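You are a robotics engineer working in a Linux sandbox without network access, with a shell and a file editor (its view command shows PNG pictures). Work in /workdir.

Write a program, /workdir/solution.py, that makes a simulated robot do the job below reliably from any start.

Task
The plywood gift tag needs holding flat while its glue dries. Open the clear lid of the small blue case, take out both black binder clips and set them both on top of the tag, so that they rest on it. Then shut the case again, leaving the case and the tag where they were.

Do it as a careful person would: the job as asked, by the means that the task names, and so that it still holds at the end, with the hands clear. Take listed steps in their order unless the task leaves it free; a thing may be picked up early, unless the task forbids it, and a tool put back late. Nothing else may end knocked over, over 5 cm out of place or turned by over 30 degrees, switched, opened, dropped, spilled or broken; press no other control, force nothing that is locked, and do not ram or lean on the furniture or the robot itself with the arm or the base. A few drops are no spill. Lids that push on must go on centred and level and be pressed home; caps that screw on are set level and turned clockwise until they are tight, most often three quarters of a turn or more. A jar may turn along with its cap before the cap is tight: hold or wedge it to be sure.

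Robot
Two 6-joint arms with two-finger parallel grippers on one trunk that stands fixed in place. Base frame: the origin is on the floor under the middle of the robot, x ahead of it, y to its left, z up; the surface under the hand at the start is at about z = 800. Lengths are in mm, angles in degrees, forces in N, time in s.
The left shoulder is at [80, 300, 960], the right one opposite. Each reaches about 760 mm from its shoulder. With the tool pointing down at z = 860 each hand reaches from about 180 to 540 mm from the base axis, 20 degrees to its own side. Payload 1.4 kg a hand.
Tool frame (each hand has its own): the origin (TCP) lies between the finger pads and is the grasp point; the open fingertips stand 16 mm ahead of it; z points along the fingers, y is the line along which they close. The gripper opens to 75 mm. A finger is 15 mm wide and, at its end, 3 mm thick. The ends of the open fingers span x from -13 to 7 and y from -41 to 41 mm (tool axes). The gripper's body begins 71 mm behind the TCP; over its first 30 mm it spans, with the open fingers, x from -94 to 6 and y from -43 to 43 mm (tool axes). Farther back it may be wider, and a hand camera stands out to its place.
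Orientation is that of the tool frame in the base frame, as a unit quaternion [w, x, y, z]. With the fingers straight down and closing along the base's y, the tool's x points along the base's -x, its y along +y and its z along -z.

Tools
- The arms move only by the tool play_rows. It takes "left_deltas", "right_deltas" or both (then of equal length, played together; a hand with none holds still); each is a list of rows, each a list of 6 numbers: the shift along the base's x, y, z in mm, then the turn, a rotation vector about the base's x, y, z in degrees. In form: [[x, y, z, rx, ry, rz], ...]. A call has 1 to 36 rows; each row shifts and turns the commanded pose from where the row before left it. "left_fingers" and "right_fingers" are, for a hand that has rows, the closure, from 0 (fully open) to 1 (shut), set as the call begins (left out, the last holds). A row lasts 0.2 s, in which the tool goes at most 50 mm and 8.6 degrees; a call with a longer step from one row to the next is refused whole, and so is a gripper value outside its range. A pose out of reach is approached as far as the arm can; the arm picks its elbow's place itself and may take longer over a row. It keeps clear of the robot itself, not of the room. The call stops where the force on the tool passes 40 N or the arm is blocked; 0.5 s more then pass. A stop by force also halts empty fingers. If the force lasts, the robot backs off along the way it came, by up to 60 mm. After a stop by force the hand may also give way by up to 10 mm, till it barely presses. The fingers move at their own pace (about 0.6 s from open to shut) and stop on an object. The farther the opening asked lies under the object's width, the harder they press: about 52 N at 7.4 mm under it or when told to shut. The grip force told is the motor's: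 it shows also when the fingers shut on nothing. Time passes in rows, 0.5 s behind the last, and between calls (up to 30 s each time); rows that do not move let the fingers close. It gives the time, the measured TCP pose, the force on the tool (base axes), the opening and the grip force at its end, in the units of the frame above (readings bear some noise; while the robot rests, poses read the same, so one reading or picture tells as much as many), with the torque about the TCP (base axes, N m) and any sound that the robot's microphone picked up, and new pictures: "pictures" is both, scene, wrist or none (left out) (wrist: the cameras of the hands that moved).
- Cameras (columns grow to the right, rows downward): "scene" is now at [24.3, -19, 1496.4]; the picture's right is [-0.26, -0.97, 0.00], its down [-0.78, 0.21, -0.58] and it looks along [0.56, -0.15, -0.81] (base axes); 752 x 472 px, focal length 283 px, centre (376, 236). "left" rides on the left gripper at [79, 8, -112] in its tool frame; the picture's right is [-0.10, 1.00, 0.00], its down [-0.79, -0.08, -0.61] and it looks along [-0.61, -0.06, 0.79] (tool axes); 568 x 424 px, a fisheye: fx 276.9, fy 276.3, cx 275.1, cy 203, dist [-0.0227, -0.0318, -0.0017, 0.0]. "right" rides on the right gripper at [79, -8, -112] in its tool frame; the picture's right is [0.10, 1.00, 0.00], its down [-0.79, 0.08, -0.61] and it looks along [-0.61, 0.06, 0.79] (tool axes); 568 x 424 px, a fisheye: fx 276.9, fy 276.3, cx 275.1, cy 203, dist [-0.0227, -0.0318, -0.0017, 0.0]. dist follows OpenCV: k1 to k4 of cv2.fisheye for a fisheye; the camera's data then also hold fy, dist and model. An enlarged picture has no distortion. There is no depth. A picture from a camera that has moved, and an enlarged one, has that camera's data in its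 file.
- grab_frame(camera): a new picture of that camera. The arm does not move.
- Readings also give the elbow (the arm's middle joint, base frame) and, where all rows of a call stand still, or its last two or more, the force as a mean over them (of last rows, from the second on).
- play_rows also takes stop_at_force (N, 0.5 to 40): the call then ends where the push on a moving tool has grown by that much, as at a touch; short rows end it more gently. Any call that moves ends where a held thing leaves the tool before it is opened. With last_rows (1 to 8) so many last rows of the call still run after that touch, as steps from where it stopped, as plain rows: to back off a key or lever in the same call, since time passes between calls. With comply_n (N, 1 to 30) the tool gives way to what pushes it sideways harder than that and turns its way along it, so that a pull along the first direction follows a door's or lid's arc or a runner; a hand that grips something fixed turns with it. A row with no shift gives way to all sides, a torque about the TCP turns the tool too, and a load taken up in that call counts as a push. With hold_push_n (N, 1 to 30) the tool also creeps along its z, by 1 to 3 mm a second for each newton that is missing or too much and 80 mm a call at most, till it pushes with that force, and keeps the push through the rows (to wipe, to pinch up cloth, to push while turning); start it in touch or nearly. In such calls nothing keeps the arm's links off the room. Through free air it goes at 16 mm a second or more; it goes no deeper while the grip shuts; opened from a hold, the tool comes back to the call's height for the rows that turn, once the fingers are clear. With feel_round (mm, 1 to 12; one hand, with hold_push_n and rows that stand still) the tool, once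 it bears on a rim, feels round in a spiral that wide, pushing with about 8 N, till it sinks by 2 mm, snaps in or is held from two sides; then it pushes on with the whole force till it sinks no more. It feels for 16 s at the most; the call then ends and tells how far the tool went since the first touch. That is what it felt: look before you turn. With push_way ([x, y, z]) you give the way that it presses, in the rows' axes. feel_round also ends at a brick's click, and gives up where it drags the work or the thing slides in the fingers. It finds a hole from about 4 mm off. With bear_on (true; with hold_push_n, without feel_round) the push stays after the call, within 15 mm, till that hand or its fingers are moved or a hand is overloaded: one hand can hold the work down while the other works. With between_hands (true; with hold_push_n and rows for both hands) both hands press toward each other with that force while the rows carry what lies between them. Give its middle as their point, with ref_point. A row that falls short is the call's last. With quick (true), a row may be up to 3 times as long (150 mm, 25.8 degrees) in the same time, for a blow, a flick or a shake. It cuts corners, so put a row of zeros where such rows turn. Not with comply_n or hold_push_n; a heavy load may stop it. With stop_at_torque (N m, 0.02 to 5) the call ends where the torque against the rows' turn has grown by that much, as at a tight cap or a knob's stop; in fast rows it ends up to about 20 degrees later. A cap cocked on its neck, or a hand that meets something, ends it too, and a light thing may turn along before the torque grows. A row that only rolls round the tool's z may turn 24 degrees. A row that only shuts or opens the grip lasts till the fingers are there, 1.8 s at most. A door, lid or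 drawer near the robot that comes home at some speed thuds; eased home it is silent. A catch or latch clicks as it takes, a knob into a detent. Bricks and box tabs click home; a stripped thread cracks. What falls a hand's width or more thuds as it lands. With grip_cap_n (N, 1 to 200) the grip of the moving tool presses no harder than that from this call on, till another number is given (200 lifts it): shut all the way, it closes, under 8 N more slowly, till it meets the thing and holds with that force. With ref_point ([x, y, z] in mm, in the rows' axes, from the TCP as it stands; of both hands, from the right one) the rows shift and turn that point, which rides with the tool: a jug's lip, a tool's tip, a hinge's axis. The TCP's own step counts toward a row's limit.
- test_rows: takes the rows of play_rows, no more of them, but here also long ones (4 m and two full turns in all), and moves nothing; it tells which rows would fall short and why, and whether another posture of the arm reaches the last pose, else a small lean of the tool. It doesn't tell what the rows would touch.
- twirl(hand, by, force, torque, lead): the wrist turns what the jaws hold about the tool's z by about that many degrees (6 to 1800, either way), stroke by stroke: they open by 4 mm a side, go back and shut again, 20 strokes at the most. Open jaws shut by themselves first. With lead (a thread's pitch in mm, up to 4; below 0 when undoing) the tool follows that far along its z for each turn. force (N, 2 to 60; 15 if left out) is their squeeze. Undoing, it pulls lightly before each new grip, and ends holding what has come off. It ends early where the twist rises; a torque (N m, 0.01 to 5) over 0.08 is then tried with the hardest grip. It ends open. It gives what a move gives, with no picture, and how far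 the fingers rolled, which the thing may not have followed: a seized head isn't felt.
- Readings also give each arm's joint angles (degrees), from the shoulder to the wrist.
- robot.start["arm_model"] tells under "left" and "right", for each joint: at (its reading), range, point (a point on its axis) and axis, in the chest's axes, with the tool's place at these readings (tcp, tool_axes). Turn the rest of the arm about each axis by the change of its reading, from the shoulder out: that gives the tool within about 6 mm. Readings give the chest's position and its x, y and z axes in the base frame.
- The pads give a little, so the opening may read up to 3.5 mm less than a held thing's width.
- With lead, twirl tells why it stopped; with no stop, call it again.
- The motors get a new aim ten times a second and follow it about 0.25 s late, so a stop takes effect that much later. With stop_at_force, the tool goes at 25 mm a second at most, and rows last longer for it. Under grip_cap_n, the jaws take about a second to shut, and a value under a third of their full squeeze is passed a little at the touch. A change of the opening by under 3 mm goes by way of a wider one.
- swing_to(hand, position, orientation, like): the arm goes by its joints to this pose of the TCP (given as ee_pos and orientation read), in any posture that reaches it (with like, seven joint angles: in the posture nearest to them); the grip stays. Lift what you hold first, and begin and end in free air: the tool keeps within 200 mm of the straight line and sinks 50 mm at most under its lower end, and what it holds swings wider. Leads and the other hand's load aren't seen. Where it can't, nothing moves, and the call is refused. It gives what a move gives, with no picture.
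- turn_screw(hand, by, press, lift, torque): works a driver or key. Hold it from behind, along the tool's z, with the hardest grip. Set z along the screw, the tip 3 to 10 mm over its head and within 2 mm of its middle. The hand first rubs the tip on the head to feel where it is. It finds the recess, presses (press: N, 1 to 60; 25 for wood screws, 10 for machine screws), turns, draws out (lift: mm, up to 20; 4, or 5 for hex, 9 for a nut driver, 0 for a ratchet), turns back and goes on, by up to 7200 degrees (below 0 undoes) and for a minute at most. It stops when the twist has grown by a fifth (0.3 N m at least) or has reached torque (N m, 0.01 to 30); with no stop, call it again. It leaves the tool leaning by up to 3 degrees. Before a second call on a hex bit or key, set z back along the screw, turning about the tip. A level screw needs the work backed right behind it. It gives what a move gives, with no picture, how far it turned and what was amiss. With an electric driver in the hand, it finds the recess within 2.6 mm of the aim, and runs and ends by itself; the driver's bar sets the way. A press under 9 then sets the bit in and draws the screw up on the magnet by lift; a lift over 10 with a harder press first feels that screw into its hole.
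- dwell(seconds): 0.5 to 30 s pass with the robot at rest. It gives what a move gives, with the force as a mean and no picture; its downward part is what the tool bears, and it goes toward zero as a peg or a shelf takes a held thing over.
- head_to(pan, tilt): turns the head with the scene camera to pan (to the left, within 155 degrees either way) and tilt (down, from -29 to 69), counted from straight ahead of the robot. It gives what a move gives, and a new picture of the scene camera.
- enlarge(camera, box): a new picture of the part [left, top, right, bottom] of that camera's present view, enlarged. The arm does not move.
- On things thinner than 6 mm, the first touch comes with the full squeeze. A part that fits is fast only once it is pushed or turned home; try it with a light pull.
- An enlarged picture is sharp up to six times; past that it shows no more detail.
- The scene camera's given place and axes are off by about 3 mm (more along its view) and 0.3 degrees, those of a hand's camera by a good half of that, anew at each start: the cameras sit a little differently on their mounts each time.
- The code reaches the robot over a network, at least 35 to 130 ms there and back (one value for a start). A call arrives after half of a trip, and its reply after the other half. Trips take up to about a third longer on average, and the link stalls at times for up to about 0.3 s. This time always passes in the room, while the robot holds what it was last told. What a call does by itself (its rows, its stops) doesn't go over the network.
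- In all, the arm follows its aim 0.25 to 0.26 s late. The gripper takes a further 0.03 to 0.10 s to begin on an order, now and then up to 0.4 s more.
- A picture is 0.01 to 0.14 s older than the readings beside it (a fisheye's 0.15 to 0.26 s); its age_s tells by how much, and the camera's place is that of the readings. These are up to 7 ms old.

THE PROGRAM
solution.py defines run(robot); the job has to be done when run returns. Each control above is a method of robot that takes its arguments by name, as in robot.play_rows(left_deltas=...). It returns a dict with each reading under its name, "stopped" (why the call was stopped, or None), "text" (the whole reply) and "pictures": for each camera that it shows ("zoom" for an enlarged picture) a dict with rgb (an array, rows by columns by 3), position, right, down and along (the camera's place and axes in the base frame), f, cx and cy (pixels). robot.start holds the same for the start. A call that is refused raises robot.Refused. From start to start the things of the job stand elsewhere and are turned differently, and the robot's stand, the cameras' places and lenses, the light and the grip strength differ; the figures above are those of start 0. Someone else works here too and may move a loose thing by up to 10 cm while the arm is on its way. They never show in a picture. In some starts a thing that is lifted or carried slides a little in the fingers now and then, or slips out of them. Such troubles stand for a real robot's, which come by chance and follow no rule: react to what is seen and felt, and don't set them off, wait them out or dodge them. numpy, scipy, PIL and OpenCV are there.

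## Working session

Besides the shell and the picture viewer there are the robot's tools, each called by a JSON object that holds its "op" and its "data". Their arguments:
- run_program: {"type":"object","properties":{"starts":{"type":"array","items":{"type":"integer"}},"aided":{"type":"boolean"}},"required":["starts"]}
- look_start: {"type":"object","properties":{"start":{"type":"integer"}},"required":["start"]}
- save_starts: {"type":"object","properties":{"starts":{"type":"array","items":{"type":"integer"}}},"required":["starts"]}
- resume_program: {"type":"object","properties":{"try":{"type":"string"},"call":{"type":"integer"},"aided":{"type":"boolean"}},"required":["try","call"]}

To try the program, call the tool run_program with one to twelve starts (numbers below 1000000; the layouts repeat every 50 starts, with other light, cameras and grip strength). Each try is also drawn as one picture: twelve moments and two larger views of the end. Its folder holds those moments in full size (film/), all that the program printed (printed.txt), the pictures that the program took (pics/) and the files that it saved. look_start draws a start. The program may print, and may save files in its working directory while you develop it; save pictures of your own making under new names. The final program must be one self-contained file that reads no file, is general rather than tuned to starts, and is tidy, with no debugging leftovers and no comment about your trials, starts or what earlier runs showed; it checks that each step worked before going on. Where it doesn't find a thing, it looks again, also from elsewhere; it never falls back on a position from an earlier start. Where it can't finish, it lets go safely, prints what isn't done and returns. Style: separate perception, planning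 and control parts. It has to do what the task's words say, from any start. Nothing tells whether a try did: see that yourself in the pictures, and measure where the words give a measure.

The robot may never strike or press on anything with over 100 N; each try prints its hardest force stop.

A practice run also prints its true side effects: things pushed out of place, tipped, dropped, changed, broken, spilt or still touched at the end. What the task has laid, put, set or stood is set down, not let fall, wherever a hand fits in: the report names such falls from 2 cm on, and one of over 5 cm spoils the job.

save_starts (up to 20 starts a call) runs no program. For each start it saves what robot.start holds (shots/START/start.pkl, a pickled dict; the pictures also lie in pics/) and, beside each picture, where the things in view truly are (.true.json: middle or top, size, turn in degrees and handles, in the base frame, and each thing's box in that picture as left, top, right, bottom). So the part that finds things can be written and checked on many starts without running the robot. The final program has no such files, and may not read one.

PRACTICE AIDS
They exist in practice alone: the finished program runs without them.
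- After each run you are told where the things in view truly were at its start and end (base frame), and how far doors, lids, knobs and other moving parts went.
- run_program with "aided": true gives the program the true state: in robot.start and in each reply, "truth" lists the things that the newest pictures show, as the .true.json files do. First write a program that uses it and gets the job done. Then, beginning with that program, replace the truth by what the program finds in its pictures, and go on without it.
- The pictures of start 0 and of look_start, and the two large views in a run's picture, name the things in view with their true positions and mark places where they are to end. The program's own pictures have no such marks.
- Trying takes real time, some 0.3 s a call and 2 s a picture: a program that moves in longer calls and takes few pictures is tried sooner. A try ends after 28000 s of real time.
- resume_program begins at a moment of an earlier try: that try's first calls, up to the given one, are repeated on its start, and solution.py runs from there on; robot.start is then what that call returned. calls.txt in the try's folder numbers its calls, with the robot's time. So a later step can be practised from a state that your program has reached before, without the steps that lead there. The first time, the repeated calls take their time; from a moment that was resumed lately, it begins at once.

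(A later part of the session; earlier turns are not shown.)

{"op": "run_program", "data": {"starts": [9,19,15,16,17,18,20,21,22,23], "aided": true}}

```text
start 9: the program ran to its end; ended at 202 s after 84 calls; force stops 0; side effects: none; picture: runs/023_start9/film.png
truly, at the start (base frame, mm): clip case lid middle [484.0, 50.0, 831.0], turned to -0.0 degrees (shut 0.0, open 120.0); binder clip middle [485.0, 75.0, 811.0], turned -85.0 degrees; plywood gift tag middle [440.0, -151.0, 801.0], turned 0.0 degrees; binder clip middle [485.0, 25.0, 811.0], turned -85.0 degrees; clip case middle [485.0, 50.0, 815.0], turned -90.0 degrees; stamps drawer middle [548.0, 315.0, 618.0], slid to 0.0 (shut 0.0, open 340.0); embosser crank middle [707.0, 275.0, 870.0], turned to 0.0 degrees (shut 0.0, open 360.0); grey ink pad lid middle [629.0, -522.0, 820.0], turned 2.0 degrees; grey ink pad middle [629.0, -522.0, 814.0], turned 2.0 degrees; masking tape strip middle [742.0, -374.0, 813.0], turned -90.0 degrees; card panel middle [767.0, -266.0, 810.0], its own corners [[696.0, -213.0, 810.0], [698.0, -322.0, 810.0], [839.0, -319.0, 810.0], [837.0, -210.0, 810.0]], 100% lying open; inks drawer middle [548.0, 315.0, 514.0], slid to 0.0 (shut 0.0, open 340.0); stamping press middle [798.0, -290.0, 812.0], turned -90.0 degrees; scrap paper sheet middle [798.0, -288.0, 809.0], its own corners [[689.0, -206.0, 809.0], [690.0, -371.0, 809.0], [907.0, -370.0, 809.0], [906.0, -204.0, 809.0]], 100% lying open; lilac ink pad middle [759.0, -104.0, 814.0], turned -105.0 degrees; glass craft mat middle [808.0, -344.0, 802.0], turned -90.0 degrees
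truly, at the end (base frame, mm): clip case lid middle [488.0, 51.0, 831.0], turned to -0.0 degrees (shut 0.0, open 120.0); binder clip middle [425.0, -160.0, 811.0], turned -120.0 degrees; plywood gift tag middle [440.0, -151.0, 801.0], turned 0.0 degrees; binder clip middle [466.0, -159.0, 811.0], turned -170.0 degrees; grey ink pad lid middle [629.0, -522.0, 820.0], turned 2.0 degrees; grey ink pad middle [629.0, -522.0, 814.0], turned 2.0 degrees; stamps drawer middle [548.0, 315.0, 618.0], slid to 0.0 (shut 0.0, open 340.0); clip case middle [489.0, 51.0, 815.0], turned -89.0 degrees; embosser crank middle [707.0, 275.0, 870.0], turned to 0.0 degrees (shut 0.0, open 360.0); masking tape strip middle [742.0, -374.0, 813.0], turned -90.0 degrees; inks drawer middle [548.0, 315.0, 514.0], slid to 0.0 (shut 0.0, open 340.0); card panel middle [767.0, -266.0, 810.0], its own corners [[696.0, -213.0, 810.0], [698.0, -322.0, 810.0], [839.0, -319.0, 810.0], [837.0, -210.0, 810.0]], 100% lying open; background stamp middle [770.0, -513.0, 817.0], turned -89.0 degrees
truly, parts that move: clip case lid turns from 0 (shut) to 120 (open) degrees: -0 at the start, -0 to 104.2 on the way, -0 at the end; stamps drawer slides from 0 (shut) to 340 (open) mm: 0 at the start, 0 to 0 on the way, 0 at the end; embosser crank turns from 0 (shut) to 360 (open) degrees: 0 at the start, 0 to 0 on the way, 0 at the end; inks drawer slides from 0 (shut) to 340 (open) mm: 0 at the start, 0 to 0 on the way, 0 at the end; embossing folder leaf turns from 0 (shut) to 112 (open) degrees: -0 at the start, -0 to -0 on the way, -0 at the end; embosser platform slides from 0 (shut) to 252 (open) mm: 0 at the start, 0 to 0 on the way, 0 at the end
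Done: both clips rest on the tag and the case is shut.

start 19: the program ran to its end; ended at 155 s after 79 calls; force stops 0; side effects: none; picture: runs/023_start19/film.png
truly, at the start (base frame, mm): clip case lid middle [534.0, 100.0, 831.0], turned to -0.0 degrees (shut 0.0, open 120.0); binder clip middle [535.0, 125.0, 811.0], turned -85.0 degrees; plywood gift tag middle [590.0, -53.0, 801.0], turned 19.0 degrees; binder clip middle [535.0, 75.0, 811.0], turned -85.0 degrees; clip case middle [535.0, 100.0, 815.0], turned -90.0 degrees; grey ink pad lid middle [679.0, -472.0, 820.0], turned 2.0 degrees; grey ink pad middle [679.0, -472.0, 814.0], turned 2.0 degrees; stamps drawer middle [598.0, 365.0, 618.0], slid to 0.0 (shut 0.0, open 340.0); embosser crank middle [757.0, 325.0, 870.0], turned to 0.0 degrees (shut 0.0, open 360.0); masking tape strip middle [792.0, -324.0, 813.0], turned -90.0 degrees; inks drawer middle [598.0, 365.0, 514.0], slid to 0.0 (shut 0.0, open 340.0); card panel middle [817.0, -216.0, 810.0], its own corners [[746.0, -163.0, 810.0], [748.0, -272.0, 810.0], [889.0, -269.0, 810.0], [887.0, -160.0, 810.0]], 100% lying open
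truly, at the end (base frame, mm): clip case lid middle [594.0, 100.0, 877.0], turned to 104.2 degrees (shut 0.0, open 120.0); binder clip middle [535.0, 125.0, 811.0], turned -84.0 degrees; plywood gift tag middle [590.0, -53.0, 801.0], turned 19.0 degrees; binder clip middle [623.0, -43.0, 812.0], turned -51.0 degrees; grey ink pad lid middle [679.0, -472.0, 820.0], turned 2.0 degrees; clip case middle [535.0, 100.0, 815.0], turned -90.0 degrees; grey ink pad middle [679.0, -472.0, 814.0], turned 2.0 degrees; stamps drawer middle [598.0, 365.0, 618.0], slid to 0.0 (shut 0.0, open 340.0); embosser crank middle [757.0, 325.0, 870.0], turned to 0.0 degrees (shut 0.0, open 360.0); masking tape strip middle [792.0, -324.0, 813.0], turned -90.0 degrees
truly, parts that move: clip case lid turns from 0 (shut) to 120 (open) degrees: -0 at the start, -0 to 104.2 on the way, 104.2 at the end; stamps drawer slides from 0 (shut) to 340 (open) mm: 0 at the start, 0 to 0 on the way, 0 at the end; embosser crank turns from 0 (shut) to 360 (open) degrees: 0 at the start, 0 to 0 on the way, 0 at the end; inks drawer slides from 0 (shut) to 340 (open) mm: 0 at the start, 0 to 0 on the way, 0 at the end; embossing folder leaf turns from 0 (shut) to 112 (open) degrees: -0 at the start, -0 to -0 on the way, -0 at the end; embosser platform slides from 0 (shut) to 252 (open) mm: 0 at the start, 0 to 0 on the way, 0 at the end
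Looking again, as no hand can take hold of a clip where it lies
Looking again, as no hand can take hold of a clip where it lies
Looking again, as no hand can take hold of a clip where it lies
Looking again, as no hand can take hold of a clip where it lies
Looking again, as no hand can take hold of a clip where it lies
Looking again, as no hand can take hold of a clip where it lies
Looking again, as no hand can take hold of a clip where it lies
Looking again, as no hand can take hold of a clip where it lies
Looking again, as no hand can take hold of a clip where it lies
Looking again, as no hand can take hold of a clip where it lies
Not done, as no hand can take hold of a clip where it lies. Last seen: 2 of the two clips not on the tag, the case open.

start 15: the program ran to its end; ended at 192 s after 83 calls; force stops 0; side effects: none; picture: runs/023_start15/film.png
truly, at the start (base frame, mm): clip case lid middle [484.0, 50.0, 831.0], turned to -0.0 degrees (shut 0.0, open 120.0); binder clip middle [485.0, 75.0, 811.0], turned -85.0 degrees; plywood gift tag middle [465.0, -182.0, 801.0], turned 135.0 degrees; binder clip middle [485.0, 25.0, 811.0], turned -85.0 degrees; clip case middle [485.0, 50.0, 815.0], turned -90.0 degrees; stamps drawer middle [548.0, 315.0, 618.0], slid to 0.0 (shut 0.0, open 340.0); embosser crank middle [707.0, 275.0, 870.0], turned to 0.0 degrees (shut 0.0, open 360.0); grey ink pad lid middle [629.0, -522.0, 820.0], turned 2.0 degrees; grey ink pad middle [629.0, -522.0, 814.0], turned 2.0 degrees; masking tape strip middle [742.0, -374.0, 813.0], turned -90.0 degrees; card panel middle [767.0, -266.0, 810.0], its own corners [[696.0, -213.0, 810.0], [698.0, -322.0, 810.0], [839.0, -319.0, 810.0], [837.0, -210.0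, 810.0]], 100% lying open; inks drawer middle [548.0, 315.0, 514.0], slid to 0.0 (shut 0.0, open 340.0); stamping press middle [798.0, -290.0, 812.0], turned -90.0 degrees; scrap paper sheet middle [798.0, -288.0, 809.0], its own corners [[689.0, -206.0, 809.0], [690.0, -371.0, 809.0], [907.0, -370.0, 809.0], [906.0, -204.0, 809.0]], 100% lying open; lilac ink pad middle [759.0, -104.0, 814.0], turned -105.0 degrees; glass craft mat middle [808.0, -344.0, 802.0], turned -90.0 degrees
truly, at the end (base frame, mm): clip case lid middle [489.0, 56.0, 831.0], turned to -0.0 degrees (shut 0.0, open 120.0); binder clip middle [454.0, -167.0, 811.0], turned -87.0 degrees; plywood gift tag middle [465.0, -182.0, 801.0], turned 135.0 degrees; binder clip middle [486.0, -193.0, 811.0], turned -44.0 degrees; grey ink pad lid middle [629.0, -522.0, 820.0], turned 2.0 degrees; grey ink pad middle [629.0, -522.0, 814.0], turned 2.0 degrees; stamps drawer middle [548.0, 315.0, 618.0], slid to 0.0 (shut 0.0, open 340.0); clip case middle [491.0, 56.0, 815.0], turned -90.0 degrees; embosser crank middle [707.0, 275.0, 870.0], turned to 0.0 degrees (shut 0.0, open 360.0); masking tape strip middle [742.0, -374.0, 813.0], turned -90.0 degrees; inks drawer middle [548.0, 315.0, 514.0], slid to 0.0 (shut 0.0, open 340.0); card panel middle [767.0, -266.0, 810.0], its own corners [[696.0, -213.0, 810.0], [698.0, -322.0, 810.0], [839.0, -319.0, 810.0], [837.0, -210.0, 810.0]], 100% lying open; background stamp middle [770.0, -513.0, 817.0], turned -89.0 degrees
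truly, parts that move: clip case lid turns from 0 (shut) to 120 (open) degrees: -0 at the start, -0 to 104.5 on the way, -0 at the end; stamps drawer slides from 0 (shut) to 340 (open) mm: 0 at the start, 0 to 0 on the way, 0 at the end; embosser crank turns from 0 (shut) to 360 (open) degrees: 0 at the start, 0 to 0 on the way, 0 at the end; inks drawer slides from 0 (shut) to 340 (open) mm: 0 at the start, 0 to 0 on the way, 0 at the end; embossing folder leaf turns from 0 (shut) to 112 (open) degrees: -0 at the start, -0 to -0 on the way, -0 at the end; embosser platform slides from 0 (shut) to 252 (open) mm: 0 at the start, 0 to 0 on the way, 0 at the end
Done: both clips rest on the tag and the case is shut.

start 16: the program ran to its end; ended at 262 s after 115 calls; force stops 0; side effects: none; picture: runs/023_start16/film.png
truly, at the start (base frame, mm): clip case lid middle [434.0, 150.0, 831.0], turned to -0.0 degrees (shut 0.0, open 120.0); binder clip middle [435.0, 175.0, 811.0], turned -85.0 degrees; plywood gift tag middle [413.0, -173.0, 801.0], turned 4.0 degrees; binder clip middle [435.0, 125.0, 811.0], turned -85.0 degrees; clip case middle [435.0, 150.0, 815.0], turned -90.0 degrees; grey ink pad lid middle [579.0, -422.0, 820.0], turned 2.0 degrees; grey ink pad middle [579.0, -422.0, 814.0], turned 2.0 degrees; embosser crank middle [657.0, 375.0, 870.0], turned to 0.0 degrees (shut 0.0, open 360.0); masking tape strip middle [692.0, -274.0, 813.0], turned -90.0 degrees; stamps drawer middle [498.0, 415.0, 618.0], slid to 0.0 (shut 0.0, open 340.0); background stamp middle [720.0, -413.0, 817.0], turned -89.0 degrees; card panel middle [717.0, -166.0, 810.0], its own corners [[646.0, -113.0, 810.0], [648.0, -222.0, 810.0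], [789.0, -219.0, 810.0], [787.0, -110.0, 810.0]], 100% lying open; stamping press lid middle [749.0, -396.0, 812.0], turned to 181.0 degrees (shut 0.0, open 181.0); foam pad middle [749.0, -405.0, 807.0], its own corners [[636.0, -327.0, 807.0], [644.0, -493.0, 806.0], [862.0, -482.0, 807.0], [854.0, -317.0, 807.0]], 100% lying open; glass craft mat middle [758.0, -244.0, 802.0], turned -90.0 degrees; scrap paper sheet middle [748.0, -188.0, 809.0], its own corners [[639.0, -106.0, 809.0], [640.0, -271.0, 809.0], [857.0, -270.0, 809.0], [856.0, -104.0, 809.0]], 100% lying open
truly, at the end (base frame, mm): clip case lid middle [436.0, 153.0, 831.0], turned to -0.0 degrees (shut 0.0, open 120.0); binder clip middle [435.0, -171.0, 811.0], turned 34.0 degrees; plywood gift tag middle [413.0, -173.0, 801.0], turned 4.0 degrees; binder clip middle [389.0, -168.0, 811.0], turned 5.0 degrees; grey ink pad lid middle [579.0, -422.0, 820.0], turned 2.0 degrees; grey ink pad middle [579.0, -422.0, 814.0], turned 2.0 degrees; clip case middle [438.0, 153.0, 815.0], turned -89.0 degrees; embosser crank middle [657.0, 375.0, 870.0], turned to 0.0 degrees (shut 0.0, open 360.0); stamps drawer middle [498.0, 415.0, 618.0], slid to 0.0 (shut 0.0, open 340.0); masking tape strip middle [692.0, -274.0, 813.0], turned -90.0 degrees; background stamp middle [720.0, -413.0, 817.0], turned -89.0 degrees; inks drawer middle [498.0, 415.0, 514.0], slid to 0.0 (shut 0.0, open 340.0); stamping press lid middle [749.0, -396.0, 812.0], turned to 181.0 degrees (shut 0.0, open 181.0); foam pad middle [749.0, -405.0, 807.0], its own corners [[636.0, -327.0, 807.0], [644.0, -493.0, 806.0], [862.0, -482.0, 807.0], [854.0, -317.0, 807.0]], 100% lying open; card panel middle [717.0, -166.0, 810.0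], its own corners [[646.0, -113.0, 810.0], [648.0, -222.0, 810.0], [789.0, -219.0, 810.0], [787.0, -110.0, 810.0]], 100% lying open; glass craft mat middle [758.0, -244.0, 802.0], turned -90.0 degrees
truly, parts that move: clip case lid turns from 0 (shut) to 120 (open) degrees: -0 at the start, -0 to 104.8 on the way, -0 at the end; embosser crank turns from 0 (shut) to 360 (open) degrees: 0 at the start, 0 to 0 on the way, 0 at the end; stamps drawer slides from 0 (shut) to 340 (open) mm: 0 at the start, 0 to 0 on the way, 0 at the end; stamping press lid turns from 0 (shut) to 181 (open) degrees: 181 at the start, 181 to 181 on the way, 181 at the end; inks drawer slides from 0 (shut) to 340 (open) mm: 0 at the start, 0 to 0 on the way, 0 at the end; embossing folder leaf turns from 0 (shut) to 112 (open) degrees: -0 at the start, -0 to -0 on the way, -0 at the end; embosser platform slides from 0 (shut) to 252 (open) mm: 0 at the start, 0 to 0 on the way, 0 at the end
Done: both clips rest on the tag and the case is shut.

start 17: the program ran to its end; ended at 189 s after 78 calls; force stops 0; side effects: none; picture: runs/023_start17/film.png
truly, at the start (base frame, mm): clip case lid middle [484.0, 50.0, 831.0], turned to -0.0 degrees (shut 0.0, open 120.0); binder clip middle [485.0, 75.0, 811.0], turned -85.0 degrees; plywood gift tag middle [496.0, -114.0, 801.0], turned -67.0 degrees; binder clip middle [485.0, 25.0, 811.0], turned -85.0 degrees; clip case middle [485.0, 50.0, 815.0], turned -90.0 degrees; stamps drawer middle [548.0, 315.0, 618.0], slid to 0.0 (shut 0.0, open 340.0); embosser crank middle [707.0, 275.0, 870.0], turned to 0.0 degrees (shut 0.0, open 360.0); grey ink pad lid middle [629.0, -522.0, 820.0], turned 2.0 degrees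; grey ink pad middle [629.0, -522.0, 814.0], turned 2.0 degrees; masking tape strip middle [742.0, -374.0, 813.0], turned -90.0 degrees; card panel middle [767.0, -266.0, 810.0], its own corners [[696.0, -213.0, 810.0], [698.0, -322.0, 810.0], [839.0, -319.0, 810.0], [837.0, -210.0, 810.0]], 100% lying open; inks drawer middle [548.0, 315.0, 514.0], slid to 0.0 (shut 0.0, open 340.0); stamping press middle [798.0, -290.0, 812.0], turned -90.0 degrees; scrap paper sheet middle [798.0, -288.0, 809.0], its own corners [[689.0, -206.0, 809.0], [690.0, -371.0, 809.0], [907.0, -370.0, 809.0], [906.0, -204.0, 809.0]], 100% lying open; lilac ink pad middle [759.0, -104.0, 814.0], turned -105.0 degrees; glass craft mat middle [808.0, -344.0, 802.0], turned -90.0 degrees
truly, at the end (base frame, mm): clip case lid middle [488.0, 53.0, 831.0], turned to -0.0 degrees (shut 0.0, open 120.0); binder clip middle [508.0, -135.0, 811.0], turned -64.0 degrees; plywood gift tag middle [496.0, -114.0, 801.0], turned -66.0 degrees; binder clip middle [492.0, -93.0, 811.0], turned -66.0 degrees; grey ink pad lid middle [629.0, -522.0, 820.0], turned 2.0 degrees; grey ink pad middle [629.0, -522.0, 814.0], turned 2.0 degrees; stamps drawer middle [548.0, 315.0, 618.0], slid to 0.0 (shut 0.0, open 340.0); embosser crank middle [707.0, 275.0, 870.0], turned to 0.0 degrees (shut 0.0, open 360.0); clip case middle [489.0, 53.0, 815.0], turned -90.0 degrees; masking tape strip middle [742.0, -374.0, 813.0], turned -90.0 degrees; card panel middle [767.0, -266.0, 810.0], its own corners [[696.0, -213.0, 810.0], [698.0, -322.0, 810.0], [839.0, -319.0, 810.0], [837.0, -210.0, 810.0]], 100% lying open; inks drawer middle [548.0, 315.0, 514.0], slid to 0.0 (shut 0.0, open 340.0); background stamp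 middle [770.0, -513.0, 817.0], turned -89.0 degrees
truly, parts that move: clip case lid turns from 0 (shut) to 120 (open) degrees: -0 at the start, -0 to 105.5 on the way, -0 at the end; stamps drawer slides from 0 (shut) to 340 (open) mm: 0 at the start, 0 to 0 on the way, 0 at the end; embosser crank turns from 0 (shut) to 360 (open) degrees: 0 at the start, 0 to 0 on the way, 0 at the end; inks drawer slides from 0 (shut) to 340 (open) mm: 0 at the start, 0 to 0 on the way, 0 at the end; embossing folder leaf turns from 0 (shut) to 112 (open) degrees: -0 at the start, -0 to -0 on the way, -0 at the end; embosser platform slides from 0 (shut) to 252 (open) mm: 0 at the start, 0 to 0 on the way, 0 at the end
Done: both clips rest on the tag and the case is shut.

start 18: the program ran to its end; ended at 223 s after 95 calls; force stops 0; side effects: none; picture: runs/023_start18/film.png
truly, at the start (base frame, mm): clip case lid middle [534.0, 100.0, 831.0], turned to -0.0 degrees (shut 0.0, open 120.0); binder clip middle [535.0, 125.0, 811.0], turned -85.0 degrees; plywood gift tag middle [470.0, -125.0, 801.0], turned 126.0 degrees; binder clip middle [535.0, 75.0, 811.0], turned -85.0 degrees; clip case middle [535.0, 100.0, 815.0], turned -90.0 degrees; grey ink pad lid middle [679.0, -472.0, 820.0], turned 2.0 degrees; grey ink pad middle [679.0, -472.0, 814.0], turned 2.0 degrees; stamps drawer middle [598.0, 365.0, 618.0], slid to 0.0 (shut 0.0, open 340.0); embosser crank middle [757.0, 325.0, 870.0], turned to 0.0 degrees (shut 0.0, open 360.0); masking tape strip middle [792.0, -324.0, 813.0], turned -90.0 degrees; inks drawer middle [598.0, 365.0, 514.0], slid to 0.0 (shut 0.0, open 340.0); card panel middle [817.0, -216.0, 810.0], its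 own corners [[746.0, -163.0, 810.0], [748.0, -272.0, 810.0], [889.0, -269.0, 810.0], [887.0, -160.0, 810.0]], 100% lying open
truly, at the end (base frame, mm): clip case lid middle [538.0, 104.0, 831.0], turned to -0.0 degrees (shut 0.0, open 120.0); binder clip middle [462.0, -110.0, 811.0], turned -104.0 degrees; plywood gift tag middle [470.0, -125.0, 801.0], turned 125.0 degrees; binder clip middle [490.0, -138.0, 811.0], turned -54.0 degrees; clip case middle [539.0, 104.0, 815.0], turned -90.0 degrees; grey ink pad lid middle [679.0, -472.0, 820.0], turned 2.0 degrees; grey ink pad middle [679.0, -472.0, 814.0], turned 2.0 degrees; stamps drawer middle [598.0, 365.0, 618.0], slid to 0.0 (shut 0.0, open 340.0); embosser crank middle [757.0, 325.0, 870.0], turned to 0.0 degrees (shut 0.0, open 360.0); masking tape strip middle [792.0, -324.0, 813.0], turned -90.0 degrees
truly, parts that move: clip case lid turns from 0 (shut) to 120 (open) degrees: -0 at the start, -0 to 106.5 on the way, -0 at the end; stamps drawer slides from 0 (shut) to 340 (open) mm: 0 at the start, 0 to 0 on the way, 0 at the end; embosser crank turns from 0 (shut) to 360 (open) degrees: 0 at the start, 0 to 0 on the way, 0 at the end; inks drawer slides from 0 (shut) to 340 (open) mm: 0 at the start, 0 to 0 on the way, 0 at the end; embossing folder leaf turns from 0 (shut) to 112 (open) degrees: -0 at the start, -0 to -0 on the way, -0 at the end; embosser platform slides from 0 (shut) to 252 (open) mm: 0 at the start, 0 to 0 on the way, 0 at the end
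Done: both clips rest on the tag and the case is shut.

start 20: the program ran to its end; ended at 192 s after 83 calls; force stops 0; side effects: none; picture: runs/023_start20/film.png
truly, at the start (base frame, mm): clip case lid middle [434.0, 100.0, 831.0], turned to -0.0 degrees (shut 0.0, open 120.0); binder clip middle [435.0, 125.0, 811.0], turned -85.0 degrees; plywood gift tag middle [364.0, -92.0, 801.0], turned -78.0 degrees; binder clip middle [435.0, 75.0, 811.0], turned -85.0 degrees; clip case middle [435.0, 100.0, 815.0], turned -90.0 degrees; grey ink pad lid middle [579.0, -472.0, 820.0], turned 2.0 degrees; grey ink pad middle [579.0, -472.0, 814.0], turned 2.0 degrees; embosser crank middle [657.0, 325.0, 870.0], turned to 0.0 degrees (shut 0.0, open 360.0); stamps drawer middle [498.0, 365.0, 618.0], slid to 0.0 (shut 0.0, open 340.0); masking tape strip middle [692.0, -324.0, 813.0], turned -90.0 degrees; card panel middle [717.0, -216.0, 810.0], its own corners [[646.0, -163.0, 810.0], [648.0, -272.0, 810.0], [789.0, -269.0, 810.0], [787.0, -160.0, 810.0]], 100% lying open; scrap paper sheet middle [748.0, -238.0, 809.0], its own corners [[639.0, -156.0, 809.0], [640.0, -321.0, 809.0], [857.0, -320.0, 809.0], [856.0, -154.0, 809.0]], 100% lying open; stamping press middle [748.0, -240.0, 812.0], turned -90.0 degrees; background stamp middle [720.0, -463.0, 817.0], turned -89.0 degrees; glass craft mat middle [758.0, -294.0, 802.0], turned -90.0 degrees; stamping press lid middle [749.0, -446.0, 812.0], turned to 181.0 degrees (shut 0.0, open 181.0)
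truly, at the end (base frame, mm): clip case lid middle [436.0, 101.0, 831.0], turned to -0.0 degrees (shut 0.0, open 120.0); binder clip middle [375.0, -111.0, 811.0], turned -149.0 degrees; plywood gift tag middle [364.0, -92.0, 801.0], turned -78.0 degrees; binder clip middle [362.0, -69.0, 811.0], turned -77.0 degrees; grey ink pad lid middle [579.0, -472.0, 820.0], turned 2.0 degrees; grey ink pad middle [579.0, -472.0, 814.0], turned 2.0 degrees; embosser crank middle [657.0, 325.0, 870.0], turned to 0.0 degrees (shut 0.0, open 360.0); clip case middle [438.0, 101.0, 815.0], turned -90.0 degrees; stamps drawer middle [498.0, 365.0, 618.0], slid to 0.0 (shut 0.0, open 340.0); masking tape strip middle [692.0, -324.0, 813.0], turned -90.0 degrees; background stamp middle [720.0, -463.0, 817.0], turned -89.0 degrees; card panel middle [717.0, -216.0, 810.0], its own corners [[646.0, -163.0, 810.0], [648.0, -272.0, 810.0], [789.0, -269.0, 810.0], [787.0, -160.0, 810.0]], 100% lying open; stamping press lid middle [749.0, -446.0, 812.0], turned to 181.0 degrees (shut 0.0, open 181.0); foam pad middle [749.0, -455.0, 807.0], its own corners [[636.0, -377.0, 807.0], [644.0, -543.0, 806.0], [862.0, -532.0, 807.0], [854.0, -367.0, 807.0]], 100% lying open; inks drawer middle [498.0, 365.0, 514.0], slid to 0.0 (shut 0.0, open 340.0); glass craft mat middle [758.0, -294.0, 802.0], turned -90.0 degrees
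truly, parts that move: clip case lid turns from 0 (shut) to 120 (open) degrees: -0 at the start, -0 to 103.8 on the way, -0 at the end; embosser crank turns from 0 (shut) to 360 (open) degrees: 0 at the start, 0 to 0 on the way, 0 at the end; stamps drawer slides from 0 (shut) to 340 (open) mm: 0 at the start, 0 to 0 on the way, 0 at the end; stamping press lid turns from 0 (shut) to 181 (open) degrees: 181 at the start, 181 to 181 on the way, 181 at the end; inks drawer slides from 0 (shut) to 340 (open) mm: 0 at the start, 0 to 0 on the way, 0 at the end; embossing folder leaf turns from 0 (shut) to 112 (open) degrees: -0 at the start, -0 to -0 on the way, -0 at the end; embosser platform slides from 0 (shut) to 252 (open) mm: 0 at the start, 0 to 0 on the way, 0 at the end
Done: both clips rest on the tag and the case is shut.

start 21: the program ran to its end; ended at 289 s after 125 calls; force stops 0; side effects: none; picture: runs/023_start21/film.png
truly, at the start (base frame, mm): clip case lid middle [534.0, 100.0, 831.0], turned to -0.0 degrees (shut 0.0, open 120.0); binder clip middle [535.0, 125.0, 811.0], turned -85.0 degrees; plywood gift tag middle [573.0, -59.0, 801.0], turned -14.0 degrees; binder clip middle [535.0, 75.0, 811.0], turned -85.0 degrees; clip case middle [535.0, 100.0, 815.0], turned -90.0 degrees; grey ink pad lid middle [679.0, -472.0, 820.0], turned 2.0 degrees; grey ink pad middle [679.0, -472.0, 814.0], turned 2.0 degrees; stamps drawer middle [598.0, 365.0, 618.0], slid to 0.0 (shut 0.0, open 340.0); embosser crank middle [757.0, 325.0, 870.0], turned to 0.0 degrees (shut 0.0, open 360.0); masking tape strip middle [792.0, -324.0, 813.0], turned -90.0 degrees; inks drawer middle [598.0, 365.0, 514.0], slid to 0.0 (shut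 0.0, open 340.0); card panel middle [817.0, -216.0, 810.0], its own corners [[746.0, -163.0, 810.0], [748.0, -272.0, 810.0], [889.0, -269.0, 810.0], [887.0, -160.0, 810.0]], 100% lying open
truly, at the end (base frame, mm): clip case lid middle [537.0, 102.0, 831.0], turned to -0.0 degrees (shut 0.0, open 120.0); binder clip middle [562.0, -51.0, 811.0], turned -55.0 degrees; plywood gift tag middle [573.0, -59.0, 801.0], turned -14.0 degrees; binder clip middle [606.0, -53.0, 811.0], turned -53.0 degrees; grey ink pad lid middle [679.0, -472.0, 820.0], turned 2.0 degrees; clip case middle [539.0, 102.0, 815.0], turned -90.0 degrees; grey ink pad middle [679.0, -472.0, 814.0], turned 2.0 degrees; stamps drawer middle [598.0, 365.0, 618.0], slid to 0.0 (shut 0.0, open 340.0); embosser crank middle [757.0, 325.0, 870.0], turned to 0.0 degrees (shut 0.0, open 360.0); masking tape strip middle [792.0, -324.0, 813.0], turned -90.0 degrees; inks drawer middle [598.0, 365.0, 514.0], slid to 0.0 (shut 0.0, open 340.0)
truly, parts that move: clip case lid turns from 0 (shut) to 120 (open) degrees: -0 at the start, -0 to 104.4 on the way, -0 at the end; stamps drawer slides from 0 (shut) to 340 (open) mm: 0 at the start, 0 to 0 on the way, 0 at the end; embosser crank turns from 0 (shut) to 360 (open) degrees: 0 at the start, 0 to 0 on the way, 0 at the end; inks drawer slides from 0 (shut) to 340 (open) mm: 0 at the start, 0 to 0 on the way, 0 at the end; embossing folder leaf turns from 0 (shut) to 112 (open) degrees: -0 at the start, -0 to -0 on the way, -0 at the end; embosser platform slides from 0 (shut) to 252 (open) mm: 0 at the start, 0 to 0 on the way, 0 at the end
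Done: both clips rest on the tag and the case is shut.

start 22: the program ran to its end; ended at 230 s after 100 calls; force stops 0; side effects: none; picture: runs/023_start22/film.png
truly, at the start (base frame, mm): clip case lid middle [484.0, 100.0, 831.0], turned to -0.0 degrees (shut 0.0, open 120.0); binder clip middle [485.0, 125.0, 811.0], turned -85.0 degrees; plywood gift tag middle [523.0, -26.0, 801.0], turned -133.0 degrees; binder clip middle [485.0, 75.0, 811.0], turned -85.0 degrees; clip case middle [485.0, 100.0, 815.0], turned -90.0 degrees; grey ink pad lid middle [629.0, -472.0, 820.0], turned 2.0 degrees; grey ink pad middle [629.0, -472.0, 814.0], turned 2.0 degrees; embosser crank middle [707.0, 325.0, 870.0], turned to 0.0 degrees (shut 0.0, open 360.0); stamps drawer middle [548.0, 365.0, 618.0], slid to 0.0 (shut 0.0, open 340.0); masking tape strip middle [742.0, -324.0, 813.0], turned -90.0 degrees; card panel middle [767.0, -216.0, 810.0], its own corners [[696.0, -163.0, 810.0], [698.0, -272.0, 810.0], [839.0, -269.0, 810.0], [837.0, -160.0, 810.0]], 100% lying open; inks drawer middle [548.0, 365.0, 514.0], slid to 0.0 (shut 0.0, open 340.0); scrap paper sheet middle [798.0, -238.0, 809.0], its own corners [[689.0, -156.0, 809.0], [690.0, -321.0, 809.0], [907.0, -320.0, 809.0], [906.0, -154.0, 809.0]], 100% lying open; stamping press middle [798.0, -240.0, 812.0], turned -90.0 degrees; background stamp middle [770.0, -463.0, 817.0], turned -89.0 degrees; glass craft mat middle [808.0, -294.0, 802.0], turned -90.0 degrees
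truly, at the end (base frame, mm): clip case lid middle [489.0, 104.0, 831.0], turned to -0.0 degrees (shut 0.0, open 120.0); binder clip middle [508.0, -42.0, 811.0], turned -102.0 degrees; plywood gift tag middle [523.0, -26.0, 801.0], turned -133.0 degrees; binder clip middle [546.0, -7.0, 811.0], turned -108.0 degrees; grey ink pad lid middle [629.0, -472.0, 820.0], turned 2.0 degrees; grey ink pad middle [629.0, -472.0, 814.0], turned 2.0 degrees; clip case middle [490.0, 104.0, 815.0], turned -88.0 degrees; stamps drawer middle [548.0, 365.0, 618.0], slid to 0.0 (shut 0.0, open 340.0); embosser crank middle [707.0, 325.0, 870.0], turned to 0.0 degrees (shut 0.0, open 360.0); masking tape strip middle [742.0, -324.0, 813.0], turned -90.0 degrees; inks drawer middle [548.0, 365.0, 514.0], slid to 0.0 (shut 0.0, open 340.0); background stamp middle [770.0, -463.0, 817.0], turned -89.0 degrees
truly, parts that move: clip case lid turns from 0 (shut) to 120 (open) degrees: -0 at the start, -0 to 104.8 on the way, -0 at the end; embosser crank turns from 0 (shut) to 360 (open) degrees: 0 at the start, 0 to 0 on the way, 0 at the end; stamps drawer slides from 0 (shut) to 340 (open) mm: 0 at the start, 0 to 0 on the way, 0 at the end; inks drawer slides from 0 (shut) to 340 (open) mm: 0 at the start, 0 to 0 on the way, 0 at the end; embossing folder leaf turns from 0 (shut) to 112 (open) degrees: -0 at the start, -0 to -0 on the way, -0 at the end; embosser platform slides from 0 (shut) to 252 (open) mm: 0 at the start, 0 to 0 on the way, 0 at the end
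Done: both clips rest on the tag and the case is shut.

start 23: the program ran to its end; ended at 318 s after 141 calls; force stops 0; side effects: none; picture: runs/023_start23/film.png
truly, at the start (base frame, mm): clip case lid middle [534.0, 50.0, 831.0], turned to -0.0 degrees (shut 0.0, open 120.0); binder clip middle [535.0, 75.0, 811.0], turned -85.0 degrees; plywood gift tag middle [547.0, -241.0, 801.0], turned 2.0 degrees; binder clip middle [535.0, 25.0, 811.0], turned -85.0 degrees; clip case middle [535.0, 50.0, 815.0], turned -90.0 degrees; stamps drawer middle [598.0, 315.0, 618.0], slid to 0.0 (shut 0.0, open 340.0); embosser crank middle [757.0, 275.0, 870.0], turned to 0.0 degrees (shut 0.0, open 360.0); grey ink pad lid middle [679.0, -522.0, 820.0], turned 2.0 degrees; grey ink pad middle [679.0, -522.0, 814.0], turned 2.0 degrees; masking tape strip middle [792.0, -374.0, 813.0], turned -90.0 degrees; inks drawer middle [598.0, 315.0, 514.0], slid to 0.0 (shut 0.0, open 340.0); card panel middle [817.0, -266.0, 810.0], its own corners [[746.0, -213.0, 810.0], [748.0, -322.0, 810.0], [889.0, -319.0, 810.0], [887.0, -210.0, 810.0]], 100% lying open
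truly, at the end (base frame, mm): clip case lid middle [537.0, 53.0, 831.0], turned to -0.0 degrees (shut 0.0, open 120.0); binder clip middle [526.0, -248.0, 811.0], turned -167.0 degrees; plywood gift tag middle [547.0, -241.0, 801.0], turned 2.0 degrees; binder clip middle [575.0, -232.0, 811.0], turned -17.0 degrees; grey ink pad lid middle [679.0, -522.0, 820.0], turned 2.0 degrees; grey ink pad middle [679.0, -522.0, 814.0], turned 2.0 degrees; stamps drawer middle [598.0, 315.0, 618.0], slid to 0.0 (shut 0.0, open 340.0); clip case middle [538.0, 53.0, 815.0], turned -89.0 degrees; embosser crank middle [757.0, 275.0, 870.0], turned to 0.0 degrees (shut 0.0, open 360.0); masking tape strip middle [792.0, -374.0, 813.0], turned -90.0 degrees
truly, parts that move: clip case lid turns from 0 (shut) to 120 (open) degrees: -0 at the start, -0 to 104 on the way, -0 at the end; stamps drawer slides from 0 (shut) to 340 (open) mm: 0 at the start, 0 to 0 on the way, 0 at the end; embosser crank turns from 0 (shut) to 360 (open) degrees: 0 at the start, 0 to 0 on the way, 0 at the end; inks drawer slides from 0 (shut) to 340 (open) mm: 0 at the start, 0 to 0 on the way, 0 at the end; embossing folder leaf turns from 0 (shut) to 112 (open) degrees: -0 at the start, -0 to -0 on the way, -0 at the end; embosser platform slides from 0 (shut) to 252 (open) mm: 0 at the start, 0 to 0 on the way, 0 at the end; stamping press lid turns from 0 (shut) to 181 (open) degrees: 181 at the start, 181 to 181 on the way, 181 at the end
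Done: both clips rest on the tag and the case is shut.
```

```bash
cd /workdir; python3 dev/sm.py 023 | cut -c1-330 | sed 's/<#[0-9]* t[0-9]* Done[^>]*>/DONE/'; grep -v -E "find_clips|fit_tag|mount" runs/023_start19/say.txt | sed -n '18,62p' | cut -c1-190
```

```text
023_start15 l60:0>105 [R20/0 r3.1 y45 s6.9] [R25/0 r6.1 y5 s6.7] l45:0>72 l30:0>0 DONE
    min: loc 73.00 case 0.66 clip 0.35 tag 0.73 | scene tag 0.81 clip2 - clip3max 0.00 | settle max 1.3
023_start16 l60:0>105 [L20/0 r2.6 y0 relay] [R20/0 r78.2 y93 s6.9] [L20/0 r7.6 y0 relay] [R20/0 r59.9 y103 s7.4] l25:0>72 l30:0>0 DONE
    min: loc 111.00 case 0.59 clip 0.51 tag 0.62 | scene tag 0.74 clip2 - clip3max 0.00 | settle max 1.3
023_start17 l60:0>105 [R20/0 r3.2 y23 s6.9] [R30/0 r4.2 y23 s7.0] sag17.8(0.32) l40:0>72 l30:0>0 <#75 heard: thud> DONE
    min: loc 99.00 case 0.62 clip 0.37 tag 0.65 | scene tag 0.83 clip2 - clip3max 0.00 | settle max 1.4
023_start18 l60:0>105 [L25/0 r2.0 y0 relay] [R20/0 r30.9 y35 s6.9] [L30/0 r4.0 y-14 s6.7] l50:0>72 l35:0>0 DONE
    min: loc 47.00 case 0.64 clip 0.37 tag 0.81 | scene tag 0.84 clip2 - clip3max 0.00 | settle max 1.6
023_start19 l60:0>105 [L20/0 r3.0 y0 relay] sag3.2(0.50) [R35/0 r33.2 y38 s4.4] sag12.7(0.48) sag11.7(0.38) <#59 t142 Looking again, as no hand can take hold of a clip where it lies> <#61 t142 Looking again, as no hand can take hold of a clip where it lies> <#63 t142 Looking again, as no hand can take hold of a clip where it lie
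    min: loc 134.00 case 0.64 clip 0.60 tag 0.86 | scene tag 0.82 clip2 - clip3max 0.00 | settle max 1.5
023_start20 l60:0>105 [R20/0 r3.0 y11 s6.9] [L20/0 r7.6 y-58 s8.4] l25:0>72 l30:0>0 DONE
    min: loc 123.00 case 0.61 clip 0.54 tag 0.62 | scene tag 0.76 clip2 - clip3max 0.00 | settle max 2.0
023_start21 l60:0>105 [L20/0 r3.0 y0 relay] [R30/0 r35.0 y35 s6.0] [L20/0 r7.4 y0 relay] [R25/0 r31.8 y35 s9.0] l50:0>72 l30:0>0 DONE
    min: loc 52.00 case 0.60 clip 0.55 tag 0.85 | scene tag 0.79 clip2 - clip3max 0.00 | settle max 2.9
023_start22 l60:0>105 [L20/0 r3.2 y0 relay] [L25/0 r32.1 y-23 s6.5] [L25/0 r6.7 y-33 s6.6] l35:0>72 l30:0>0 DONE
    min: loc 112.00 case 0.61 clip 0.45 tag 0.65 | scene tag 0.85 clip2 - clip3max 0.00 | settle max 1.2
023_start23 l60:0>105 [L25/0 r2.2 y-45 relay] [R20/0 r28.6 y72 s6.9] sag2.9(0.52) [L30/0 r4.7 y-20 relay] sag15.3(0.33) [R20/0 r33.8 y-78 s7.1] [R20/0 r10.9 y-78 s7.1] l50:0>72 l35:0>0 <#136 heard: thud> DONE
    min: loc 60.00 case 0.64 clip 0.33 tag 0.69 | scene tag 0.73 clip2 - clip3max 0.00 | settle max 2.0
023_start9 l60:0>105 [R20/0 r3.3 y-80 s7.4] sag2.9(0.47) sag3.2(0.47) [L25/0 r6.8 y-30 s8.1] l40:0>72 l30:0>0 <#80 heard: thud> DONE
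    min: loc 105.00 case 0.65 clip 0.47 tag 0.85 | scene tag 0.81 clip2 - clip3max 0.00 | settle max 1.3
#24 t45 examine 0.9s case [535.  100.  800.   -0.3] lid 106.8 tag [ 589.3  -53.5  800.  -161.7] clips ['[536.7 124.9 802.    5.8]', '[536.9  74.8 802.    4.4]']
#25 t45 plan 17.9s Grip(hand='left', pitch=20, heading=0, sag=0.0) room 3.0 to [500. -20. 800.   0.] slack -77.1 bare 189
   #26 t70 follow left 27 to [ 514.    73.   863.6 -175.6] miss [-1.5 -0.2 -0.7] rot [ 0.2 -0.2  0.1] F [-4.9  2.9 -0.3] w 41.0
     locate n=198 shift [-1.8 -0.2 -0.4] [-0.  -0.2  0.2]
     hand fit clip [536.9  74.8 802.    4.4] -> [537.2  74.  802.    2. ] 0.6
   #28 t74 follow left 10 to [ 514.3   73.2  821.6 -178. ] miss [2.1 1.2 0.3] rot [ 0.  -0.3 -0.1] F [ 0.8 -0.1  2. ] w 41.0
   #31 t77 settled miss [-0.1 -0.5  0.6]
   #32 t80 hold 31.6
   #33 t82 follow left 8 to [ 514.3   73.2  864.6 -178. ] miss [ 0.4 -0.5  2.1] rot [-0.2 -0.1  0.1] F [ 1.8 -0.3 -2. ] w 31.6
   #33 t82 hold 31.6
     sag 1.5 score 0.50 0.1s
   #35 t86 follow left 14 to [477.  -20.  845.1 180. ] miss [ 1.4 -0.9 -0.1] rot [ 0.  -0.3  0.3] F [-0.9  0.9  0. ] w 31.0
   #35 t86 hold 31.0
     sag 3.2 score 0.50 0.1s
     locate n=247 shift [ 0.1  0.7 -1.2] [0.2 0.1 0. ]
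   #38 t88 follow left 5 to [ 477.   -20.   824.8 -180. ] miss [ 0.9 -1.   0.7] rot [-0.2 -0.2  0.2] F [ 2.1 -0.8  2.3] w 31.0
   #38 t88 settled miss [ 0.9 -1.   0.7]
   #40 t92 follow left 6 to [475.3 -19.1 853.4 179.9] miss [0.1 0.8 0. ] rot [-0.   0.1  0.1] F [-1.3  1.6 -1.9] w 38.0
   #41 t99 follow left 34 to [ 360.  380.  900. -180.] miss [ 0.4 -0.3  0.2] rot [-0.1 -0.   0.1] F [ 1.4  0.1 -0.7] w 38.0
#42 t99 examine 0.8s case [535.1 100.  800.   -0.2] lid 106.8 tag [ 589.3  -53.7  800.  -161.8] clips ['[500.3 -18.9 800.    0.6]', '[536.7 124.7 802.    5.6]']
#43 t99 plan 8.6s Grip(hand='right', pitch=35, heading=0, sag=0.0) room 33.2 to [616.4 -49.5 803.   38.2] slack 4.4 bare 170
   #44 t116 follow right 30 to [ 473.6  -19.2  861.  -179.4] miss [1.8 0.3 1.7] rot [ 0.3 -0.5 -0.1] F [-3.  -3.5  0.6] w 41.0
     locate n=218 shift [ 0.7 -3.8 -2.8] [-0.8 -0.  -0.1]
     hand fit clip [500.3 -18.9 800.    0.6] -> [501.  -19.2 800.    0.4] 0.62
   #46 t119 follow right 9 to [ 474.3  -19.4  819.  -179.6] miss [0.8 0.5 0.3] rot [ 0.2 -0.2 -0.3] F [1.  1.  1.8] w 41.0
   #46 t119 settled miss [0.8 0.5 0.3]
   #47 t122 hold 31.0
   #48 t123 follow right 5 to [ 474.3  -19.4  843.  -179.6] miss [-0.8  0.8  2.3] rot [-0.2 -0.2  0. ] F [-0.6 -0.4 -3.3] w 31.0
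   #48 t123 hold 31.0
     sag 12.7 score 0.48 0.1s
   #50 t128 follow right 15 to [ 595.4  -66.   858.8 -141.8] miss [ 1.1  0.2 -0.4] rot [0.1 0.  0.5] F [-8.6 -2.  -0.9] w 30.8
   #50 t128 hold 30.8
     sag 11.7 score 0.38 0.1s
     locate n=140 shift [-1.   2.2  0.4] [0.1 0.2 0. ]
     hand fit tag [ 589.3  -53.7  800.  -161.8] -> [ 589.   -53.2  800.  -161.1] 0.86
   #53 t130 follow right 6 to [ 595.2  -65.5  835.8 -141.1] miss [ 1.1 -1.6 -0.6] rot [ 0.1 -0.2  0.1] F [0.7 0.6 1.7] w 30.8
   #54 t131 settled miss [ 0.6 -0.2  0. ]
   #56 t135 follow right 6 to [ 595.4  -65.7  867.6 -141.1] miss [-1.5 -0.1  2.2] rot [-0.1  0.1 -0.1] F [ 0.6  0.7 -1.5] w 37.8
   #57 t142 follow right 31 to [ 360. -380.  900. -180.] miss [0.9 0.2 0.3] rot [ 0.  -0.  -0.1] F [ 3.2 -0.2 -0.8] w 37.8
#58 t142 examine 0.8s case [535.1  99.9 800.   -0.1] lid 107.0 tag [ 589.1  -53.7  800.  -162. ] clips ['[623.8 -43.2 803.   37.6]', '[536.8 124.7 802.    5.8]']
#59 t142 PRINT Looking again, as no hand can take hold of a clip where it lies
#59 t142 WITHDRAW
#60 t142 examine 0.8s case [535.1  99.9 800.   -0.2] lid 107.0 tag [ 589.1  -53.6  800.  -161.9] clips ['[623.7 -43.1 803.   38. ]', '[536.9 124.7 802.    5.8]']
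#61 t142 PRINT Looking again, as no hand can take hold of a clip where it lies
#61 t142 WITHDRAW
```

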